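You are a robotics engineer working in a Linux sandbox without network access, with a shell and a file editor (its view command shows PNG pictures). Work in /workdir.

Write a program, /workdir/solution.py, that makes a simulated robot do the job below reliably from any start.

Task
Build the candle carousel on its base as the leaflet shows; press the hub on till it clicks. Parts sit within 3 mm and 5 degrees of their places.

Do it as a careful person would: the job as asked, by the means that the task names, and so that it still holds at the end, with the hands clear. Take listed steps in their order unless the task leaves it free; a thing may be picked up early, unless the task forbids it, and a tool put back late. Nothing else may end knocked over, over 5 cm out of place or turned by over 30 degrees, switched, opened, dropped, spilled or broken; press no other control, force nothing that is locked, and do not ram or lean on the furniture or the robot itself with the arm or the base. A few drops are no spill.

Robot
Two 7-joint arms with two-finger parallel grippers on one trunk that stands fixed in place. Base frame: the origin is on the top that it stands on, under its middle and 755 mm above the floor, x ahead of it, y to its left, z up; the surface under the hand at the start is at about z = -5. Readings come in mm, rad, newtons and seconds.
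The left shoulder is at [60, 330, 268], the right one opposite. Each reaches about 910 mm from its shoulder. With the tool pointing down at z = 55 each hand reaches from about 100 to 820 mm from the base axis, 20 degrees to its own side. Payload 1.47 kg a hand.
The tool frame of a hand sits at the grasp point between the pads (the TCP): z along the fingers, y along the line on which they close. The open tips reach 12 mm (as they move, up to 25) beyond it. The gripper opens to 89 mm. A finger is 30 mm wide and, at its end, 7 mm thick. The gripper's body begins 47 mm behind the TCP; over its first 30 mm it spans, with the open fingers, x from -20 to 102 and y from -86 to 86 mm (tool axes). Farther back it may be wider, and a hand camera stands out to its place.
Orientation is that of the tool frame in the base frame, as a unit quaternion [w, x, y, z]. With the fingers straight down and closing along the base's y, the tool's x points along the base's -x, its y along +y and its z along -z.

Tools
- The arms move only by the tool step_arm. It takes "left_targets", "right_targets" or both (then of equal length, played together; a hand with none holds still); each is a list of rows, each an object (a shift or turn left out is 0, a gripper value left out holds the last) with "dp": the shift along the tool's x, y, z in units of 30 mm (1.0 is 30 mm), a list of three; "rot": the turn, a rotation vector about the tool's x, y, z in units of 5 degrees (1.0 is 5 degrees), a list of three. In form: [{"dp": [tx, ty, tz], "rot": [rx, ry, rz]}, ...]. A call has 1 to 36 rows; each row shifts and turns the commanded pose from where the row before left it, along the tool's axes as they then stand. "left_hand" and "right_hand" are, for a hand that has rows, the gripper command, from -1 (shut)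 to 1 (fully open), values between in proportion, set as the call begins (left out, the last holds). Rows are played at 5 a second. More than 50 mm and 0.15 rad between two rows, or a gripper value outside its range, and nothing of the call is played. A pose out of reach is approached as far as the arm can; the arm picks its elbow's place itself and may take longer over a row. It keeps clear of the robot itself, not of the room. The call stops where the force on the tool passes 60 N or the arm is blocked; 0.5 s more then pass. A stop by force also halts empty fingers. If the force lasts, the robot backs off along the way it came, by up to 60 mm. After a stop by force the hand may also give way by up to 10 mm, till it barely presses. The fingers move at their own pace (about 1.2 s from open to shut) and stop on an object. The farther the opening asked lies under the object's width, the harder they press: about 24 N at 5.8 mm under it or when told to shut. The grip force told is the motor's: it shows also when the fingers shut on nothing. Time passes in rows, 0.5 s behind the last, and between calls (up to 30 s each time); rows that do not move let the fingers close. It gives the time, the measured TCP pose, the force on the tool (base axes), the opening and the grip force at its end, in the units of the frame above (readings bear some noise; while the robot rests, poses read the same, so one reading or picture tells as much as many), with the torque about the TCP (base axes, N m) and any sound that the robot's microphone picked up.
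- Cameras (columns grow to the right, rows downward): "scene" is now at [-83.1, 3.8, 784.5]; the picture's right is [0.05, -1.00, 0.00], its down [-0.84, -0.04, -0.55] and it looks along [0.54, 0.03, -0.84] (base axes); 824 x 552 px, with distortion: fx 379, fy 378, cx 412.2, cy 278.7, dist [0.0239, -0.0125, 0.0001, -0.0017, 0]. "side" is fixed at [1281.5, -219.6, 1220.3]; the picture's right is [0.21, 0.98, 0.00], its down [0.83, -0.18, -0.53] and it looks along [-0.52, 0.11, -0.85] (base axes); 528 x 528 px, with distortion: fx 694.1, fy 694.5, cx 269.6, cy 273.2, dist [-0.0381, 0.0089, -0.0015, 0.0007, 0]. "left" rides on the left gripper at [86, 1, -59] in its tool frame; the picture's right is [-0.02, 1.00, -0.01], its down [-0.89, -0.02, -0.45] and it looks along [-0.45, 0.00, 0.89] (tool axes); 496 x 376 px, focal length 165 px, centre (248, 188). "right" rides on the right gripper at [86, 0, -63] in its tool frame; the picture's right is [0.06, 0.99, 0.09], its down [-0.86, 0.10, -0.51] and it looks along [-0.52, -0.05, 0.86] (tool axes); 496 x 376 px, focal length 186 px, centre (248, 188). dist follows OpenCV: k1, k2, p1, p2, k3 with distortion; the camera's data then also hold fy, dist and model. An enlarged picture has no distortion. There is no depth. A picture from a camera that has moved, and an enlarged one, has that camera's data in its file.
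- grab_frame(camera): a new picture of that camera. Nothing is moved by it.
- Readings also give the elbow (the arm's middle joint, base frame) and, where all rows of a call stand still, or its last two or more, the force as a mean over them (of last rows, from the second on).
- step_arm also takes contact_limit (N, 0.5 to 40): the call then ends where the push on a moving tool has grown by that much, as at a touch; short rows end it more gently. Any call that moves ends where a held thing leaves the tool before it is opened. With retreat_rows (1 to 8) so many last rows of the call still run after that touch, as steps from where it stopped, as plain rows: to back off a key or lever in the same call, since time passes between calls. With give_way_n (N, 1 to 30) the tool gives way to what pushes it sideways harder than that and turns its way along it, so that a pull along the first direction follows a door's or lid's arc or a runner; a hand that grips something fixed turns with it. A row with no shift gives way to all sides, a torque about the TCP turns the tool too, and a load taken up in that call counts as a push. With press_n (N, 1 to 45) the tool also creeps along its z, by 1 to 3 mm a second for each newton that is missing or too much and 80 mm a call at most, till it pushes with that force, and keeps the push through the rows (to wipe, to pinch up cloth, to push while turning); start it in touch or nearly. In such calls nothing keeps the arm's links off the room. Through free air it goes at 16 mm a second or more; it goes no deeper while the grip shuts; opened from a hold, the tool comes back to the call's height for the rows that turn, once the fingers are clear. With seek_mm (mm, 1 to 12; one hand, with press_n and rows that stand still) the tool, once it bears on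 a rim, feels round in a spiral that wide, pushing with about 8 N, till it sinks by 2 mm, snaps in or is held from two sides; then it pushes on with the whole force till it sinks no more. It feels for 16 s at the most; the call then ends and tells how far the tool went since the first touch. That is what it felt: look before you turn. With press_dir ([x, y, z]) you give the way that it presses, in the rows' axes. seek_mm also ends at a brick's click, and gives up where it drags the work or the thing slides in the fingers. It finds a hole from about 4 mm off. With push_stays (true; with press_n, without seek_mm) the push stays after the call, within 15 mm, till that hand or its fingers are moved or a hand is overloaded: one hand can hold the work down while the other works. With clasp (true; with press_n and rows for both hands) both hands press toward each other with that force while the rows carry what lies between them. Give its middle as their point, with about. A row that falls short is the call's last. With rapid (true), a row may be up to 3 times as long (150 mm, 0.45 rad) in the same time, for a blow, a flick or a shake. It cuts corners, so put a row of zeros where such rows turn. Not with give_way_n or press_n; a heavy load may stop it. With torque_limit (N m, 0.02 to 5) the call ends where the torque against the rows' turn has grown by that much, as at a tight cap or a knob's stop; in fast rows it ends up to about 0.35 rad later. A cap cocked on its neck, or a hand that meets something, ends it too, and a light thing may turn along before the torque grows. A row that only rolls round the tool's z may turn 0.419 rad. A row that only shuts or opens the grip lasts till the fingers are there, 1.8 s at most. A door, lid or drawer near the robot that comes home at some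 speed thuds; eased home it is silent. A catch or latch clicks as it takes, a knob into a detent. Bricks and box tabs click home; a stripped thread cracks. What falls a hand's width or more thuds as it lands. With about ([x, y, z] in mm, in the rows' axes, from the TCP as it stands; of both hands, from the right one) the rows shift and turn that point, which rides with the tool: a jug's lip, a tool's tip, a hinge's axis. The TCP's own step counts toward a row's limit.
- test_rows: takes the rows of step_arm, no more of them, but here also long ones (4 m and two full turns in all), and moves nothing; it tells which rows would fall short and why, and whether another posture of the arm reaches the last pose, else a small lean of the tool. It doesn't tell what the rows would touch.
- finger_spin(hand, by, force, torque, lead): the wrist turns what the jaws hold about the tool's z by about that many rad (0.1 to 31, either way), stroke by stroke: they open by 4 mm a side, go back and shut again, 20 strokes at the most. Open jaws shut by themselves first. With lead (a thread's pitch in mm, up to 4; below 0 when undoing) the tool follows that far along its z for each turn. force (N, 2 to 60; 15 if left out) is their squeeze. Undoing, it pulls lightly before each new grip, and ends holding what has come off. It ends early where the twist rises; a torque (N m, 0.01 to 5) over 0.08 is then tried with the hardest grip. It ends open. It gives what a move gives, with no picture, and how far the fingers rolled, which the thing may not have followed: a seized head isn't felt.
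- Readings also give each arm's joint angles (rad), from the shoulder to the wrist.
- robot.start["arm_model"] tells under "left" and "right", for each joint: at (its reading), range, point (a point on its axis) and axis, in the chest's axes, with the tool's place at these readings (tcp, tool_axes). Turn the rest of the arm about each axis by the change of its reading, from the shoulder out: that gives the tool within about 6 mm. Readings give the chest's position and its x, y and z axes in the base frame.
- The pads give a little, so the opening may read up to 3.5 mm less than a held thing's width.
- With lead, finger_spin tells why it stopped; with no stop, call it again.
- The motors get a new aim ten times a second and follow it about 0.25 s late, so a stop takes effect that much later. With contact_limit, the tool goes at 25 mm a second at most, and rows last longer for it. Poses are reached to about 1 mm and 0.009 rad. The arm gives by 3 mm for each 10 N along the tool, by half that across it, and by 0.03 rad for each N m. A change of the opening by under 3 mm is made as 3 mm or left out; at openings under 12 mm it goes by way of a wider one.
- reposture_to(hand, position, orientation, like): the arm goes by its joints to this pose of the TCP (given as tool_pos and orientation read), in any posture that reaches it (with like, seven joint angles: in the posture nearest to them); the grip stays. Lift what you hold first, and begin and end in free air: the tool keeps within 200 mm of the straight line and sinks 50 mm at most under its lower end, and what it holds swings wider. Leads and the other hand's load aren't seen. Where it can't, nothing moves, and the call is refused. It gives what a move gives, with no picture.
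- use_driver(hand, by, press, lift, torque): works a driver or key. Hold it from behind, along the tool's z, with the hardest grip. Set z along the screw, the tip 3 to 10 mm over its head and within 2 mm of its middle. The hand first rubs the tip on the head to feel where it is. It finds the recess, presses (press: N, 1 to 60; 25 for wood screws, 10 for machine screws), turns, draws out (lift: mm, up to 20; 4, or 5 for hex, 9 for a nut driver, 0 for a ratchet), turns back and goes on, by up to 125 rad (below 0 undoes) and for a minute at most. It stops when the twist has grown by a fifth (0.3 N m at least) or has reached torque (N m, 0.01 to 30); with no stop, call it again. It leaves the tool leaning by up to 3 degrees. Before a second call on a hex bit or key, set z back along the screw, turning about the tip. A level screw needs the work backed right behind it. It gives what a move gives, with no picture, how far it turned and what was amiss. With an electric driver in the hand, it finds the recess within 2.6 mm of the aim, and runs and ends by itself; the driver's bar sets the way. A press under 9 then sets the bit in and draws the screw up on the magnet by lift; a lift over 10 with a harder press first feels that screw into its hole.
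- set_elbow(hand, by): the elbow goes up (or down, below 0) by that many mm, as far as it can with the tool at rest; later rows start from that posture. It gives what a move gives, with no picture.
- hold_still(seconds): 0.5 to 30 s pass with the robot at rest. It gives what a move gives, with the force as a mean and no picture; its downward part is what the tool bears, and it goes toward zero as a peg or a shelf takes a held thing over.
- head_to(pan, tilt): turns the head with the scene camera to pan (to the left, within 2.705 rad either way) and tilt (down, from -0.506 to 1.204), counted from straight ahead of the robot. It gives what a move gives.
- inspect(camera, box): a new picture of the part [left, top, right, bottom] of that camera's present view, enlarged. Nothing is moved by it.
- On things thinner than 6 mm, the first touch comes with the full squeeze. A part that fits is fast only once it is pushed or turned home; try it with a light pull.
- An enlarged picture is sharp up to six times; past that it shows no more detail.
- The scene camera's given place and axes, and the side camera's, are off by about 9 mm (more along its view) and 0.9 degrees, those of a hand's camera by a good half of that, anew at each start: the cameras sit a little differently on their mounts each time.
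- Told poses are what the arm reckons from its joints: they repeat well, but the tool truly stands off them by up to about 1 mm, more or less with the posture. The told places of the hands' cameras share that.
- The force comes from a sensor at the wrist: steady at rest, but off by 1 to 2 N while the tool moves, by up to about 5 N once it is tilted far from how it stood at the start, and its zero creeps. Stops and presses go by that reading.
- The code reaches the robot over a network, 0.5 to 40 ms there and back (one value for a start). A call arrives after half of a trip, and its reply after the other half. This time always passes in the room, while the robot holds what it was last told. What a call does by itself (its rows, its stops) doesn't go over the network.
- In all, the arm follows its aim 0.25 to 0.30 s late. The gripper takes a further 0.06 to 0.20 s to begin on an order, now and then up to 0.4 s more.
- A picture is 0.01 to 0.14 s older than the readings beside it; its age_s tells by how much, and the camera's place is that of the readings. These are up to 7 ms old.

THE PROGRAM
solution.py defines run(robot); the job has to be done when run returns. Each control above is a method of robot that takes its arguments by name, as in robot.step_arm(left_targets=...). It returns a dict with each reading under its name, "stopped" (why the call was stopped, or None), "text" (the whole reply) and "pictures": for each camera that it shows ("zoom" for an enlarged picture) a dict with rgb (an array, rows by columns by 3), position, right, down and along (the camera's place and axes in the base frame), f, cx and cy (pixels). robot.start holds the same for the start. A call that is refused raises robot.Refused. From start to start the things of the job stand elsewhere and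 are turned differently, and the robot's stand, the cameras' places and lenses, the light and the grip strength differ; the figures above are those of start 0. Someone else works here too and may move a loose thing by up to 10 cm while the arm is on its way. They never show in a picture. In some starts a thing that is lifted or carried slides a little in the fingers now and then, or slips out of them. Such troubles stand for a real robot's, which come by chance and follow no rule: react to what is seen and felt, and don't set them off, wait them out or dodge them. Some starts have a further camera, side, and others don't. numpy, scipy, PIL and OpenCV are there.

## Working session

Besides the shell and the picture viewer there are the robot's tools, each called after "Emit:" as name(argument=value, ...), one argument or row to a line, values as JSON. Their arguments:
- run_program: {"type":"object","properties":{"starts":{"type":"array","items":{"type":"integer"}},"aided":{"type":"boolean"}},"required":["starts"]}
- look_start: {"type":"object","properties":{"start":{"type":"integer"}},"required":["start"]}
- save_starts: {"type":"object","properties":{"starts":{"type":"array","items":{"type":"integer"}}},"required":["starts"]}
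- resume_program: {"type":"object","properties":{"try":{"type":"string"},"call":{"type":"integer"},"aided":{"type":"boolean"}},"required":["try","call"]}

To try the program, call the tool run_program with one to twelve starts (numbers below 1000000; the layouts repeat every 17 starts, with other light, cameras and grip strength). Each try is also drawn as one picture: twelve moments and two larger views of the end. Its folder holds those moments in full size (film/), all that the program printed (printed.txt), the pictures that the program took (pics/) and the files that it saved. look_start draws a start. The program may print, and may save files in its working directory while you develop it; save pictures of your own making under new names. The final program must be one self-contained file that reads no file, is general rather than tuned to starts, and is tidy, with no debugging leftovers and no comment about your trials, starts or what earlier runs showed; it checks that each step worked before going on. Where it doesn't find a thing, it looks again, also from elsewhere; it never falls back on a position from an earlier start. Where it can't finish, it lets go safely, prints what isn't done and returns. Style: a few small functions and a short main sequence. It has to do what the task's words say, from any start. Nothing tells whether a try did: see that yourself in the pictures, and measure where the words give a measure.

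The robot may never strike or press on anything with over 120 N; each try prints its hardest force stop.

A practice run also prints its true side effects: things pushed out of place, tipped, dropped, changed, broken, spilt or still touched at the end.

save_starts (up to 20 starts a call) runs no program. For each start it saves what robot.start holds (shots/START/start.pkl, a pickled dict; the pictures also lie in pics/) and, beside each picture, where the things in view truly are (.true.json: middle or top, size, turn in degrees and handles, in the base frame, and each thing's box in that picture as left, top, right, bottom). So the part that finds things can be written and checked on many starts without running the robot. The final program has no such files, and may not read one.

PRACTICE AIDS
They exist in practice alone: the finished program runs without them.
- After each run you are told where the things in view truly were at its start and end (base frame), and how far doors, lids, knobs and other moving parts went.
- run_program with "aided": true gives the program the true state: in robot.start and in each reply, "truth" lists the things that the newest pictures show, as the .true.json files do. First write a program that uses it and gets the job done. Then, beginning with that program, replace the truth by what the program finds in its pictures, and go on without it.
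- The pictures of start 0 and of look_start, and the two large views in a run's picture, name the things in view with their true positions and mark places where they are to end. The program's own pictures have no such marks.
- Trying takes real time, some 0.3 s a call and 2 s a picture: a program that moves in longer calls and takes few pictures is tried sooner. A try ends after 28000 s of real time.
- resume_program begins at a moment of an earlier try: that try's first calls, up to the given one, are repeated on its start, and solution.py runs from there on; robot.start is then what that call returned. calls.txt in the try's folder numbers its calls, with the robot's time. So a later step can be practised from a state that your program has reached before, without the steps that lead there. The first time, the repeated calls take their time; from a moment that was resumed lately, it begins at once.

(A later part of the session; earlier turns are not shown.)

```bash
cd /workdir/dev; ls; wc -l src/*.py; cat build.sh; cat src/e_arm.py
```

```text
all_truth.txt
big.pkl
build.sh
cal
calls.py
debug.py
e1.py
e2.py
e3.py
e4.py
e5.py
e6.py
e7.py
e8.py
e9.py
ed.py
faults.py
gapsof.py
head_cal.pkl
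inhand
kleft0.npy
kleft0b.npy
kright0.npy
kright0b.npy
lay.py
lib.py
m0.png
m1.png
m1.py
m10.py
m11.py
m2.py
m3.py
m4.py
m5.py
m6.py
m7.py
m8.py
m9.py
meas.py
model.py
mont.py
o.txt
o1.txt
o2.txt
pic.py
prof.out
r1.py
r2.py
r3.py
r4.py
r5.py
r6.py
r7.py
replay.py
rot
src
stock
t1.py
t10.py
t11.py
t12.py
t13.py
t14.py
t15.py
t16.py
t17.py
t18.py
t19.py
t2.py
t20.py
t21.py
t22.py
t23.py
t24.py
t25.py
t3.py
t30.py
t31.py
t32.py
t33.py
t34.py
t35.py
t36.py
t37.py
t38.py
t39.py
t4.py
t40.py
t41.py
t42.py
t43.py
t44.py
t45.py
t46.py
t47.py
t5.py
t6.py
t7.py
t8.py
t8b.py
t9.py
tr.py
tt.sh
v-30.png
v.png
v2.png
v30.png
vs.py
way_033_start212.pk
way_033_start220.pk
way_034_start229.pk
when.py
x1.py
x30.py
x31.py
x32.py
x33.py
xlib.py
   221 src/a_geometry.py
    85 src/b_parts.py
   237 src/c_vision.py
   138 src/d_search.py
   187 src/e_arm.py
   156 src/f_shop.py
   355 src/g_find.py
   227 src/h_plan.py
   476 src/i_skills.py
  2082 total
#!/bin/bash
# build.sh [final|faults]
cd /workdir/dev
if [ "$1" = final ]; then cat src/*.py > ../solution.py; elif [ "$1" = faults ]; then cat src/*.py debug.py faults.py > ../solution.py; else cat src/*.py debug.py > ../solution.py; fi
python -m py_compile ../solution.py && wc -l ../solution.py


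# ---------------------------------------------------------------- the robot

OPEN = 89
PARKED = np.array([0.7, -0.3, -0.5, 0.9, 0.0, 1.2, 0.0])
LONGEST_LEG = np.array([0.9, 0.9, 1.2, 1.0, 1.6, 1.6, 3.0])
# The links as (link, from, to, radius), measured from the shoulder with all joints at zero.
LINKS = [(0, (0, 0, 0), (0, -28, 0), 48), (1, (0, 0, 0), (0, 72, 0), 48), (1, (0, 72, 40), (0, 65, 115), 54),
         (1, (0, 65, 115), (0, 0, 150), 49), (2, (0, 0, 150), (0, 0, 215), 46), (2, (0, 0, 215), (52, 0, 293), 48),
         (3, (52, -65, 293), (52, 65, 293), 48), (3, (15, 0, 340), (-25, 0, 430), 75),
         (4, (-25, 0, 430), (-25, 0, 520), 46), (4, (-25, 0, 520), (-25, -55, 590), 42),
         (5, (-25, -55, 635), (-25, 30, 635), 46), (5, (-25, 0, 635), (-101, 0, 625), 46),
         (5, (-101, 0, 625), (-101, 0, 690), 44)]
# The gripper's body and camera as (from, to, radius) in the tool frame.
BODY = [((-7, -40, -60), (-7, 40, -60), 15), ((16, -40, -60), (16, 40, -60), 15), ((3, -27, -82), (3, 27, -82), 30),
        ((2, -18, -112), (2, 18, -112), 35), ((0, -10, -148), (0, 10, -148), 41),
        ((-45, -6, -95), (-45, 6, -95), 18), ((-45, -6, -112), (-45, 6, -112), 18),
        ((-40, 0, -168), (-42, 0, -168), 17), ((93, 0, -80), (93, 0, -84), 23), ((40, 0, -125), (90, 0, -100), 15)]


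def finger_tip(gap):
    """How far the finger tips reach beyond the TCP."""
    return np.sqrt(55 ** 2 - (gap / 2 - 8.2) ** 2) - 29.4


@functools.cache
def gripper_balls(gap):
    tip, inner = finger_tip(gap), gap / 2
    joint, knuckle = (0, inner + 12, tip - 46), (0, 53 + 0.36 * gap, -38 - 0.3 * gap)
    finger = [((-12, inner + 3.5, tip - back), (12, inner + 3.5, tip - back), 3.5) for back in (3.5, 9, 17, 26, 36)]
    finger += [((0, inner + 6, tip - 15), joint, 8), (joint, knuckle, 10), (knuckle, (0, 40, -80), 11)]
    balls = np.vstack([string_of_balls(*row, 1.2) for row in finger])
    return np.vstack([balls, balls * (1, -1, 1, 1), *(string_of_balls(*row) for row in BODY)])


class Camera:
    """Where a camera sits on what carries it; how that differs from what is told, and how far the carrier is off."""

    def __init__(self, name, picture, carrier=STILL):
        self.name, self.whole, self.mount, self.bias = name, view_of(picture), STILL, np.zeros(3)
        self.offset, self.gains = inv(carrier) @ self.whole.pose, colour_gains(picture['rgb'])
        self.whole.rgb = self.balanced(self.whole.rgb)

    def balanced(self, rgb):
        return np.minimum(rgb * self.gains + 0.5, 255).astype(np.uint8)

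    def box_round(self, carrier, point, radius):
        """The part of the picture that shows so much round the point."""
        view = self.whole
        view.pose = carrier @ self.offset @ self.mount
        depth = max((point - view.eye) @ view.pose[:3, 2], 1)
        half = view.size * np.clip(radius * view.focal / depth / view.size[1], 1 / 12, 1 / 2)
        centre = np.clip(view.project(point), half, view.size - half)
        return np.r_[centre - half, centre + half].round().astype(int).tolist()


class Arm:
    """One arm: its geometry, its latest readings and what it holds."""

    def __init__(self, robot, side):
        start, model = robot.start, robot.start['arm_model'][side]
        chest = pose_of(start['chest position'], np.transpose(start['chest axes']))
        self.robot, self.side = robot, side
        self.load, self.grip, self.hold, self.clicked, self.bumps = None, None, None, False, 0
        self.pivots, self.axes = place_points(chest, model['point']), unit(model['axis'] @ chest[:3, :3].T)
        self.at, self.limits = np.array(model['at']), np.transpose(model['range'])
        self.tool = chest @ pose_of(model['tcp'], np.transpose(model['tool_axes']))
        self.screws = np.zeros((7, 4, 4))
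        self.screws[:, :3, :3] = np.cross(np.eye(3), self.axes[:, None])
        self.screws[:, :3, 3] = np.cross(self.pivots, self.axes)
        straight = inv(self.frames(np.zeros(7))) @ pose_of(self.shoulder)
        strings = [(link, string_of_balls(*place_points(straight[link], [a, b]), r)) for link, a, b, r in LINKS]
        self.link_of = np.concatenate([[link] * len(balls) for link, balls in strings])
        self.link_balls = np.vstack([balls for _, balls in strings])
        self.camera = Camera(side, start['pictures'][side], self.told_pose(start))
        self.note(start)

    @property
    def shoulder(self):
        return self.pivots[0]

    @property
    def parked(self):
        return abs(self.joints - PARKED)[:4].max() < 0.25

    def frames(self, joints):
        """How each link has moved from where the model has it."""
        angles = (joints - self.at)[..., None, None]
        steps = STILL + np.sin(angles) * self.screws + (1 - np.cos(angles)) * (self.screws @ self.screws)
        return np.stack(list(itertools.accumulate(np.moveaxis(steps, -3, 0), np.matmul)), -3)

    def tool_at(self, joints):
        return self.frames(joints)[..., 6, :, :] @ self.tool

    def links_at(self, joints):
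        frames = self.frames(joints)[..., self.link_of, :, :]
        return place_points(frames, self.link_balls[:, None, :3])[..., 0, :], self.link_balls[:, 3]

    def hand_at(self, poses, gap=None):
        balls = gripper_balls(round(self.gap if gap is None else gap))
        return place_points(poses, balls[:, :3]), balls[:, 3]

    def balls(self):
        return Balls(*map(np.concatenate, zip(self.links_at(self.joints), self.hand_at(self.pose))))

    def first_guess(self, poses, swing):
        """Rough joint angles for tool poses, with the elbow swung out by so much."""
        wrists = place_points(poses, [(0, 0, -200)])[:, 0] - self.shoulder
        joints = np.tile([0, 0.3, swing, 1.6, 0, 1.3, 0], (len(poses), 1))
        joints[:, 0] = np.arctan2(wrists[:, 1], wrists[:, 0]) * self.axes[0, 2] - 0.7 * swing
        relative = inv(self.tool_at(joints)) @ poses
        roll = np.arctan2(relative[:, 1, 0] - relative[:, 0, 1], relative[:, 0, 0] + relative[:, 1, 1])
        joints[:, 6] = roll * (self.axes[6] @ self.tool[:3, 2])
        return joints

    def solve(self, poses, joints):
        """Joint angles for tool poses, found from the given ones, and which of them reach."""
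        joints, busy = joints.copy(), np.ones(len(poses), bool)
        for _ in range(16):
            if not busy.any():
                break
            frames = self.frames(joints[busy])
            tools = frames[:, 6] @ self.tool
            axes = (frames[..., :3, :3] @ self.axes[..., None])[..., 0]
            levers = tools[:, None, :3, 3] - place_points(frames, self.pivots[:, None])[..., 0, :]
            slopes = np.dstack([np.cross(axes, levers) / 300, axes])
            slopes[:, 2] = 0
            error = np.c_[(poses[busy] - tools)[:, :3, 3] / 300, rotation_vector(poses[busy] @ inv(tools))]
            step = (slopes @ np.linalg.solve(slopes.swapaxes(1, 2) @ slopes + 1e-3 * np.eye(6), error[..., None]))
            joints[busy] += (step / np.maximum(1, 1.5 * abs(step).max(1, keepdims=True)))[..., 0]
            busy[busy] = abs(error).max(1) > 0.005
        within = ((joints > self.limits[0] + 0.08) & (joints < self.limits[1] - 0.08)).all(1)
        return joints, ~busy & within & (joints[:, 3] > 0.6) & (abs(joints[:, 4]) < 2.2)

    def told_pose(self, reply):
        w, x, y, z = reply[f'{self.side}_orientation']
        return pose_of(reply[f'{self.side}_tool_pos'], Rotation.from_quat([x, y, z, w]).as_matrix())

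    def note(self, reply):
        """Takes in the readings of a reply; returns why the call was stopped, if it was."""
        self.pose = pose_of(self.camera.bias) @ self.told_pose(reply)
        self.joints = np.array(reply[f'{self.side}_joint angles'])
        self.gap, self.squeeze = reply[f'{self.side}_finger_gap'], reply[f'{self.side}_grasp_force']
        self.clicked |= any(sound in reply.get('text', '').partition('heard')[2] for sound in ('snap', 'click'))
        self.bumps += 'blocked' in (reply.get('stopped') or '')
        if self.load:
            self.load.pose = self.pose @ inv(self.hold)
        return reply.get('stopped')

    def step(self, rows, **options):
        return self.note(self.robot.step_arm(**{f'{self.side}_targets': rows}, **options))

    def rest(self):
        self.note(self.robot.hold_still(seconds=0.5))

    def set_gap(self, gap):
        self.step([{}], **{f'{self.side}_hand': float(np.clip(2 * gap / OPEN - 1, -1, 1))})

    def glide(self, target, pace=20.0, **options):
        """Moves the tool straight to the target, pace mm a row; returns why it stopped short, if it did."""
        way, swing = (target - self.pose)[:3, 3], rotation_vector(inv(self.pose) @ target)
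        count = int(np.ceil(max(norm(way) / pace, norm(swing) / 0.08, 1)))
        axes = self.pose[:3, :3] @ Rotation.from_rotvec(np.outer(np.arange(count) / count, swing)).as_matrix()
        rows = [{'dp': dp.tolist(), 'rot': (np.degrees(swing) / count / 5).tolist()} for dp in way @ axes / count / 30]
        stops = (self.step(rows[some], **options) for some in batches(rows, 36))
        return next(filter(None, stops), None)

    def reposture(self, pose, joints):
        x, y, z, w = Rotation.from_matrix(pose[:3, :3]).as_quat().tolist()
        return self.note(self.robot.reposture_to(hand=self.side, position=(pose[:3, 3] - self.camera.bias).tolist(),
                                                 orientation=[w, x, y, z], like=joints.tolist()))

    def swing(self, joints, target=None):
        """Turns the joints evenly to these angles, leg by leg, and ends exactly at the target."""
        legs = int(np.ceil(max(1, *abs(joints - self.joints) / LONGEST_LEG)))
        path = np.linspace(self.joints, joints, 5 * legs + 1)[1:]
        poses = self.tool_at(path)
        if target is not None:
            poses[-1] = target
        for angles, leg in zip(path[4::5], np.split(poses, legs)):
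            try:
                stopped = self.reposture(leg[-1], angles)
            except self.robot.Refused:
                stopped = next(filter(None, map(self.glide, leg)), None)
            if stopped or distance(self.pose, leg[-1]) > 15:
                raise Setback(stopped or f'the {self.side} arm has not got where it should')
```

```bash
cd /workdir/dev; cat src/f_shop.py
```

```text
# ---------------------------------------------------------------- moving clear of things

FAR = 40.0
# How much more room is left while the cameras are not yet set right.
WARY = 20.0
SWINGS = 0.0, -0.6, 0.6, -1.1


class Shop:
    """The robot and what it knows of its surroundings."""

    def __init__(self, robot):
        self.robot, self.arms = robot, [Arm(robot, side) for side in ('right', 'left')]
        self.things, self.built, self.uneven, self.head = [], [], [], None
        self.floor, self.wary, self.dice = 7.0, WARY, np.random.default_rng(0)

    def whim(self, part):
        """A cost by chance, so that what has failed with a part is not tried in just the same way again."""
        return self.dice.uniform(0, 1.5 * np.clip(part.failures - 1, 0, 3))

    def the(self, kind):
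        return next(thing for thing in self.things if thing.kind == kind and (kind not in PARTS or thing in self.built))

    def loose(self, kind):
        return [thing for thing in self.things if thing.kind == kind and thing not in self.built]

    def besides(self, *things):
        return [thing for thing in self.things if thing not in things]

    def arms_by_distance(self, thing):
        return sorted(self.arms, key=lambda arm: norm(arm.shoulder - thing.middle))

    def off_mat(self, point):
        """How far beside the mat the point is."""
        mat = self.the('mat')
        return norm(np.maximum(abs(mat.local(point)) - mat.shape.corners.max(0), 0)[:2])

    def floor_at(self, point):
        return self.floor - MAT_THICKNESS * (self.off_mat(point) > 0)

    def gaps(self, centres, radii, things):
        """For each cluster of balls, how far it stays from the table, from the trunk and from each thing."""
        lows = centres[..., 2] - radii
        columns = [lows.min(1) - (self.floor - MAT_THICKNESS)]
        for thing in [Thing('trunk', STILL), *things]:
            top = place_points(thing.pose, thing.shape.corners)[:, 2].max()
            rows, balls = np.nonzero(lows < top + FAR)
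            close = norm(centres[rows, balls] - thing.middle, axis=1) - radii[balls] < thing.shape.radius + FAR / 2
            rows, balls, column = rows[close], balls[close], np.full(len(centres), FAR)
            for part in batches(rows, 4000):
                gaps = thing.shape.gaps(thing.local(centres[rows[part], balls[part]])) - radii[balls[part]]
                np.minimum.at(column, rows[part], gaps)
            columns.append(column)
        return np.array(columns).T


def crowding(gaps, least, fade):
    """What it costs to come so near to things; endless where a gap is under the least."""
    return np.where(gaps.min(1) < least, np.inf, 3 * np.exp(-gaps / fade).sum(1))


def cut_off(shop, arm, joints):
    """For each posture: would the bulge of the shoulder have to pass through the easel to get there?"""
    sweep = np.c_[np.linspace(-2, 2, 41), np.tile(PARKED[1:], (41, 1))]
    tight = sweep[shop.gaps(*arm.links_at(sweep), [shop.the('easel')])[:, -1] < 3, 0]
    return ((joints[:, :1] - tight) * (PARKED[0] - tight) < 0).any(1)


def strain(shop, arm, joints, reached):
    """What each posture costs for being near a limit, stretched out, close to something or cut off."""
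    cost, ok = np.full(len(joints), np.inf), joints[reached]
    tall = [thing for thing in shop.things if thing is not arm.load and thing.kind not in ('mat', 'holder')]
    limits = np.c_[0.6 - ok[:, 3], ok[:, 3] - 3, -abs(ok[:, 5]), 1.5 * (abs(ok[:, 6]) - 3)]
    margin = shop.wary / 2 + 5 * min(arm.bumps, 3)
    cost[reached] = (2.5 * crowding(shop.gaps(*arm.links_at(ok), tall) - margin, -margin, 8)
                     + 3 * np.exp(limits / 0.15).sum(1) + 0.5 * abs(ok[:, 2]) + 50 * cut_off(shop, arm, ok))
    return cost


def postures(shop, arm, poses):
    """The easiest joint angles for each tool pose, and their cost."""
    joints, cost = np.zeros((len(poses), 7)), np.full(len(poses), np.inf)
    for swing in SWINGS:
        rows = np.flatnonzero(cost > 0.5 * abs(swing) + 0.2)
        if len(rows):
            found, reached = arm.solve(poses[rows], arm.first_guess(poses[rows], swing))
            costs = strain(shop, arm, found, reached)
            better = costs < cost[rows]
            joints[rows[better]], cost[rows[better]] = found[better], costs[better]
    return joints, cost


def gaps_along(shop, arm, path, swell=0.0):
    """For each posture, how far the arm stays from the table and from each thing, with hand and load so much bigger."""
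    tools = arm.tool_at(path)
    clusters = [arm.links_at(path), arm.hand_at(tools)]
    if arm.load:
        skin = arm.load.shape.skin
        clusters.append((place_points(tools @ inv(arm.hold), skin), np.full(len(skin), 1.0)))
    centres, radii = zip(*clusters)
    return shop.gaps(np.hstack(centres), np.r_[radii[0], np.concatenate(radii[1:]) + swell], shop.besides(arm.load))


def leg_cost(shop, arm, start, end, usual):
    """The cost of turning the joints evenly, and how much nearer than usual that comes to a thing."""
    path = np.linspace(start, end, 5 + int(norm((end - start) * (55, 55, 30, 40, 12, 20, 8))))
    gaps = gaps_along(shop, arm, path)[1:]
    steps = norm(np.diff(arm.tool_at(path)[:, :3, 3], axis=0), axis=1) + 1
    squeeze = (np.minimum(usual, FAR / 2) - gaps).max()
    cost = steps @ np.exp(-np.maximum(gaps, 0) / 9).sum(1) / 4 + steps.sum() / 150 + max(0, squeeze)
    return (np.inf if (gaps < np.minimum(usual - 3, 2)).any() else cost), squeeze


def postures_near(arm, joints):
    """Postures to go by: with the hand straight up, tipped back or swung at the shoulder, and with the arm raised."""
    tools = np.array([shift(z=rise) for rise in (50, 110, 180)]) @ arm.tool_at(joints)
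    raised, reached = arm.solve(tools, np.tile(joints, (len(tools), 1)))
    at_shoulder = np.pad([(0, -0.2), (0, -0.55), (0.25, -0.2), (-0.25, -0.2)], ((0, 0), (0, 5)))
    return [*raised[reached], *(joints + at_shoulder), np.r_[joints[0], -0.2, joints[2], 1.4, joints[4:]]]


def leg_ends(shop, arm, start, end):
    """Postures that divide a way into legs. The hand strays on a long leg, so near things they are short."""
    length, middle = (abs(end - start) / LONGEST_LEG).max(), (start + end) / 2
    if length < 0.2 or length < 1 and gaps_along(shop, arm, np.linspace(start, end, 13), 100 * length).min() > 0:
        return [end]
    return leg_ends(shop, arm, start, middle) + leg_ends(shop, arm, middle, end)


def travel(shop, arm, joints, target=None):
    """Takes the arm to a posture, by way of higher ones where things are near."""
    if joints is not PARKED:
        park(shop, *(other for other in shop.arms if other is not arm))
    usual = gaps_along(shop, arm, np.array([arm.joints, joints])).min(0)
    stops = [arm.joints, joints]
    leg = functools.cache(lambda a, b: leg_cost(shop, arm, stops[a], stops[b], usual))
    routes = [(0, 1)]
    if leg(0, 1)[1] > 1:
        firsts, lasts = (postures_near(arm, stop) for stop in stops)
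        stops += firsts + lasts
        ways = [()] + [(index,) for index in range(2, len(stops))]
        routes = [(0, *a, *b, 1) for a in ways[:1 + len(firsts)] for b in [(), *ways[1 + len(firsts):]]]
    costs = [sum(1 + leg(*pair)[0] for pair in itertools.pairwise(route)) for route in routes]
    if not np.isfinite(min(costs)):
        raise Setback(f'there is no clear way for the {arm.side} arm')
    for a, b in itertools.pairwise(routes[np.argmin(costs)]):
        for end in leg_ends(shop, arm, stops[a], stops[b]):
            arm.swing(end, target if end is joints else None)


def park(shop, *arms):
    for arm in arms:
        if not arm.parked:
            travel(shop, arm, PARKED)
```

```bash
cd /workdir/dev; cat src/h_plan.py
```

```text
# ---------------------------------------------------------------- choosing a grip

Grip = collections.namedtuple('Grip', 'pose point width rim early cost')
Plan = collections.namedtuple('Plan', 'cost arm grip tool', defaults=(None, None, None))
PLAY, BACK, LIFT, HOVER, DROP = 9, 65, 60, 12, 4
# The opening to ask for where a full squeeze would crush the part.
GENTLE = {'tealight': 34.2}
# The rim of a seat that the pads never meet, and that of one which a grip is not meant for.
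CLEAR, BARRED = -99, 999


def shortfall(hold, width, rim):
    """By how much a part stays above its seat when the fingers have come down to the rim of that."""
    tips = box(-12, 12, -width / 2, width / 2, *[finger_tip(width) - 3.5] * 2)
    return max(0.0, rim + 5 - place_points(hold, tips)[..., 2].min(-1).max())


def grip_at(point, width, rim, pitch=0, depth=5.0, low=0.0, spin=0, roll=0, cost=0.0):
    """The pads meet the part at a point that lies depth behind their tips and low beside their middle."""
    point = np.array(point if np.ndim(point) else (0, 0, point), float)
    pose = (pose_of(point) @ turn('z', spin) @ turn('y', 180) @ turn('x', roll) @ turn('y', pitch)
            @ shift(low * np.sign(pitch), 0, depth - finger_tip(width)))
    return Grip(pose, point, width, rim, shortfall(pose, width, rim), cost + abs(pitch) / 25)


def both_ways(*pitches):
    return sorted({way * pitch for pitch in pitches for way in (-1, 1)})


def figure_grips(height, width):
    """Grips by the widest part: for seating the figure, and for getting it out from between other things."""
    ways = (0, 0), (15, 3), (30, 5), (45, 3), (55, 2), (65, 3), (72, 4), (92, 0)
    seating = [grip_at(height, width, 11, pitch, 7 if abs(pitch) < 20 else 5, low, cost=0.3 + 0.2 * (pitch > 0))
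               for pitch, low in ways for pitch in both_ways(pitch)]
    freeing = [grip_at(height, width, BARRED, pitch, depth, low, cost=abs(low) / 5 + 4 - depth)
               for pitch in both_ways(70, 84, 100) for low in (-11, -8, -4, 4, 10) for depth in (4, -3)]
    return seating + freeing


def vane_grips(spin):
    """Grips by the stem, square or askew, and by the peg."""
    seating = [grip_at((20 - abs(pitch) / 15, 0, 6), 12, CLEAR, pitch, depth, spin=spin, roll=roll,
                       cost=spin / 150 + (4 - depth) / 2 + abs(roll) / 5)
               for pitch in both_ways(0, 15, 30) for roll in both_ways(0, 9, 18)
               for depth in (4, 2, 0) if depth or pitch]
    turning = [grip_at((21, 0, 6), 14, BARRED, pitch, depth, spin=spin, roll=roll, cost=abs(wrap(roll, 90)) / 8)
               for roll in both_ways(*range(30, 181, 15)) for pitch, depth in ((0, 4), (0, 2), (20, 1), (-20, 1))]
    by_peg = [grip_at((0, 0, -10), 11, BARRED, pitch, 5, min(7.5, abs(pitch) / 6), spin + 90, 180, cost=2)
              for pitch in both_ways(0, 15, 30, 55, 70, 82, 94)]
    return seating + turning + by_peg


GRIPS = {
    'turntable': [grip_at(81 if abs(pitch) < 60 else 72, 18, 12, pitch, 8, spin=spin)
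                  for pitch in both_ways(0, 15, 30, 62, 75) for spin in range(0, 360, 30)]
    + [grip_at(height, 18, 12, pitch, 3.5, spin=spin, cost=2)
       for height, pitch in ((72, 66), (55, 82)) for pitch in both_ways(pitch) for spin in range(0, 360, 30)],
    'snowman': figure_grips(21.5, 27) + [grip_at(42, 21, 11, pitch, 6) for pitch in both_ways(0, 15, 30)]
    + [grip_at(47, 21, 11, pitch, 5) for pitch in both_ways(45, 58, 70, 82)]
    + [grip_at(58, 14, BARRED, pitch, 4, 10, cost=4) for pitch in both_ways(60, 92)],
    'fir': figure_grips(23.5, 28) + [grip_at(39.5, 24, 11, pitch, 6, cost=1) for pitch in both_ways(0, 15, 30)],
    'tealight': [grip_at(17.5, 38, 12, pitch, 6 - abs(pitch) / 20, abs(pitch) / 8)
                 for pitch in both_ways(0, 15, 30, 45)]
    + [grip_at(11 + 6 * np.cos(np.radians(pitch)), 38, BARRED, pitch, 4, 10 * np.cos(np.radians(pitch)))
       for pitch in both_ways(65, 90, 120, 135)],
    'post': [grip_at(100, 16, 12, pitch, 10 if abs(pitch) < 50 else 4)
             for pitch in both_ways(0, 15, 30, 45, 58, 70, 82)]
    + [grip_at(62, 16, BARRED, pitch, 4) for pitch in both_ways(90)],
    'beam': [grip_at((x, 0, 6), 24, CLEAR, pitch, 3.5 - abs(pitch) / 5, cost=abs(x) / 40)
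             for x in (-40, 0, 40) for pitch in both_ways(0, 12, 25)]
    + [grip_at((x, 6, 6), 12, BARRED, 0, 4, roll=90) for x in (-30, 30)]
    + [grip_at((72 * np.sign(pitch), 0, 6), width, BARRED, pitch, 3, abs(pitch) / 7, roll=roll, cost=3)
       for pitch in both_ways(25, 45, 62, 78) for width, roll in ((24, 0), (12, 90))],
    'hub': [grip_at(27, 17, CLEAR, pitch, 9 - abs(pitch) / 5, spin=spin, cost=abs(pitch) / 25)
            for pitch in both_ways(0, 12, 25) for spin in (0, 20, 40)]
    + [grip_at(33, 17, CLEAR, 0, 3.5, spin=spin, cost=3) for spin in (0, 20, 40)]
    + [grip_at(8, 74, BARRED, pitch, 8, spin=spin)
       for pitch in both_ways(45, 70, 90, 110) for spin in range(0, 60, 12)],
    'vane': vane_grips(0) + vane_grips(180),
}
# How each kind may be let go over the mat, as (pitch, roll, height, cost); a leaning one tips over by itself.
RELEASES = {
    'turntable': [(0, 0, 0, 0), (30, 0, 0, 6)], 'snowman': [(0, 0, 0, 0), (96, 0, 0, 6)],
    'fir': [(0, 0, 0, 0), (97, 0, 0, 6)], 'post': [(0, 0, 0, 2), (90, 0, 0, 5)],
    'tealight': [(0, 0, 0, 0), (22, 0, 2, 3), (42, 0, 2, 6), (90, 0, 0, 20)],
    'beam': [(0, 0, 0, 0), (0, 45, 3, 4)], 'hub': [(0, 0, 0, 0), (32, 0, 0, 4), (55, 0, 0, 7), (90, 0, 0, 25)],
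    'vane': [(11, -30, 0, 0), (4, 0, 0, 3), (3, -50, 3, 3), (0, 20, 14, 8), (-10, -90, 4, 20), (-10, -106, 0, 21),
             (-10, -106, 6, 24), (-10, -115, 8, 30)],
}


def symmetries(kind):
    """The turns that leave a part as it is."""
    turns = [turn('z', angle) for angle in range(0, 360, PERIODS.get(kind, 360) or 15)]
    if kind in ('post', 'beam'):
        middle = pose_of(SHAPES[kind].middle)
        turns += [middle @ turn('x', 180) @ inv(middle) @ way for way in turns]
    return np.array(turns)


def handling(shop, arm, tools, gap, rise, things):
    """The cost of each tool pose, entered along its axis and left upwards or the reverse.

    Also gives the joint angles at the two ends of that way.
    """
    back, above = tools @ shift(z=-BACK), shift(z=rise) @ tools
    cost = np.where(tools[:, 2, 2] < -0.1, 1 + tools[:, 2, 2], np.inf)
    for stop in tools, tools @ shift(z=-15), tools @ shift(z=-35), back, shift(z=rise / 2) @ tools, above:
        rows = np.flatnonzero(np.isfinite(cost))
        cost[rows] += crowding(shop.gaps(*arm.hand_at(stop[rows], gap), things), 0.3, 3) / 2
    rows, ends = np.flatnonzero(np.isfinite(cost)), np.zeros((2, len(tools), 7))
    joints, strains = postures(shop, arm, tools[rows])
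    cost[rows] += strains
    for end, stop in zip(ends, (back, above)):
        end[rows], reached = arm.solve(stop[rows], joints)
        cost[rows] += strain(shop, arm, end[rows], reached) / 2
    return cost, *ends


def grip_costs(shop, arm, part, poses, grips, rise, raised=0.0):
    """For each pose of the part and each grip: the least cost of having the hand there, and the hand's pose."""
    tools = np.array(poses)[:, None, None] @ symmetries(part.kind) @ np.array([grip.pose for grip in grips])[:, None]
    tools[..., 2, 3] += np.reshape(raised, (-1, 1))
    cost, widths = np.zeros(tools.shape[:3]), np.array([grip.width for grip in grips])
    for width in set(widths):
        some = tools[:, widths == width]
        cost[:, widths == width] = handling(shop, arm, some.reshape(-1, 4, 4), width + PLAY, rise,
                                            shop.besides(part))[0].reshape(some.shape[:3])
    return cost.min(2), np.take_along_axis(tools, cost.argmin(2)[..., None, None, None], 2)[:, :, 0]


def ways_to_take(shop, arm, part):
    """A plan for each grip with which the arm can take the part as it lies."""
    grips = GRIPS[part.kind]
    costs, tools = grip_costs(shop, arm, part, [part.pose], grips, LIFT)
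    return [Plan(cost + grip.cost + arm.parked + shop.whim(part), arm, grip, tool)
            for cost, grip, tool in zip(costs[0], grips, tools[0]) if np.isfinite(cost)]


def seating_costs(shop, arm, part, grips):
    """For each grip, the least cost of putting the part into a free seat."""
    parent, seats = free_seats(shop, part.kind)
    early, rise = np.array([grip.early for grip in grips]), ENTRIES[part.kind] + HOVER
    return grip_costs(shop, arm, part, [parent.pose @ seat for seat in seats], grips, rise, early)[0].min(0) + early / 4


def cheapest(plans):
    return min((plan for plan in plans if np.isfinite(plan.cost)), key=lambda plan: plan.cost, default=Plan(np.inf))


def easiest_take(shop, part):
    return cheapest(plan for arm in shop.arms for plan in ways_to_take(shop, arm, part))


def plan_direct(shop, part, takes):
    """The best of the ways to take the part for going straight to a seat."""
    takes = {arm: [plan for plan in plans if plan.grip.early < ENTRIES[part.kind] - 3] for arm, plans in takes.items()}
    return cheapest(plan._replace(cost=plan.cost + cost) for arm, plans in takes.items() if plans
                    for plan, cost in zip(plans, seating_costs(shop, arm, part, [plan.grip for plan in plans])))


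def plan_with_turn(shop, part, takes):
    """The same with the rotor turned first, and by how much."""
    angle, plans = rotor_angle(shop), {}
    for by in 40, -40, 80, -80, 120, -120, 160, -160:
        set_rotor(shop, angle + by)
        plans[by] = plan_direct(shop, part, takes)
    set_rotor(shop, angle)
    by = min(plans, key=lambda key: plans[key].cost + abs(key) / 100)
    return plans[by], by


def free_spots(shop, part, count):
    """Places on the mat with room for the part, well apart, each with its cost."""
    mat = shop.the('mat')
    length, width, _ = mat.shape.corners.max(0) - max(40, 0.8 * part.shape.radius)
    local = np.array([(x, y, 0) for x in np.arange(-length, length, 20) for y in np.linspace(-width, width, 9)])
    points = place_points(mat.pose, local)
    column, size = points[:, None] + [(0, 0, 10), (0, 0, 40), (0, 0, 100)], part.shape.radius + 20
    room = shop.gaps(column, np.full(3, size), shop.besides(part, mat) + shop.uneven)[:, 1:].min(1)
    costs = (norm(points - shop.the('base').middle, axis=1) / 25 + abs(local[:, 1]) / 10 + np.maximum(10 - room, 0)) / 8
    spots = []
    for row in costs.argsort():
        apart = all(norm(points[row] - other) > 100 for other, _ in spots)
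        if len(spots) < count and room[row] > -0.6 * size and apart:
            spots.append((points[row], costs[row]))
    return spots


def lying_places(shop, part, releases):
    """Poses in which the part could be left on the mat, with what each costs."""
    places, costs = [], []
    for (point, spot_cost), (pitch, roll, height, cost) in itertools.product(free_spots(shop, part, 3), releases):
        for yaw in range(0, 360 if pitch or roll else PERIODS.get(part.kind, 360) or 1, 40):
            places.append(shift(z=height) @ pose_of(point) @ turn('z', yaw) @ resting(part.kind, pitch, roll))
            costs.append(spot_cost + cost + shop.whim(part))
    if not places:
        raise Setback(f'there is no room to put the {part.kind} down')
    skins = place_points(np.array(places), part.shape.skin)
    gaps = shop.gaps(skins, np.zeros(skins.shape[1]), shop.besides(part, shop.the('mat')) + shop.uneven)
    return places, costs + crowding(gaps[:, 1:], 4, 8)


def find_blocker(shop, part):
    """The loose part whose going would best let the fingers at this one."""
    everything, costs = shop.things, {}
    for other in shop.besides(part, *shop.built):
        if other.kind in PARTS and norm(other.middle - part.middle) < part.shape.radius + other.shape.radius + 60:
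            shop.things = shop.besides(other)
            costs[other] = 4 * other.failures + easiest_take(shop, part).cost
            shop.things = everything
    if not np.isfinite(min(costs.values(), default=np.inf)):
        raise Setback(f'no grip suits the {part.kind} as it lies')
    return min(costs, key=costs.get)


def plan_detour(shop, part, takes):
    """The best of the ways to take the part for laying it down elsewhere or otherwise."""
    places, costs = lying_places(shop, part, RELEASES[part.kind])
    best = Plan(np.inf)
    for plan in sorted(sum(takes.values(), []), key=lambda plan: plan.cost)[:120]:
        if plan.cost + min(*costs, 60) < best.cost:
            layings = grip_costs(shop, plan.arm, part, places, [plan.grip], LIFT, DROP)[0][:, 0] + costs
            best = cheapest([best, plan._replace(cost=plan.cost + min(layings.min(), 60))])
    return best
```

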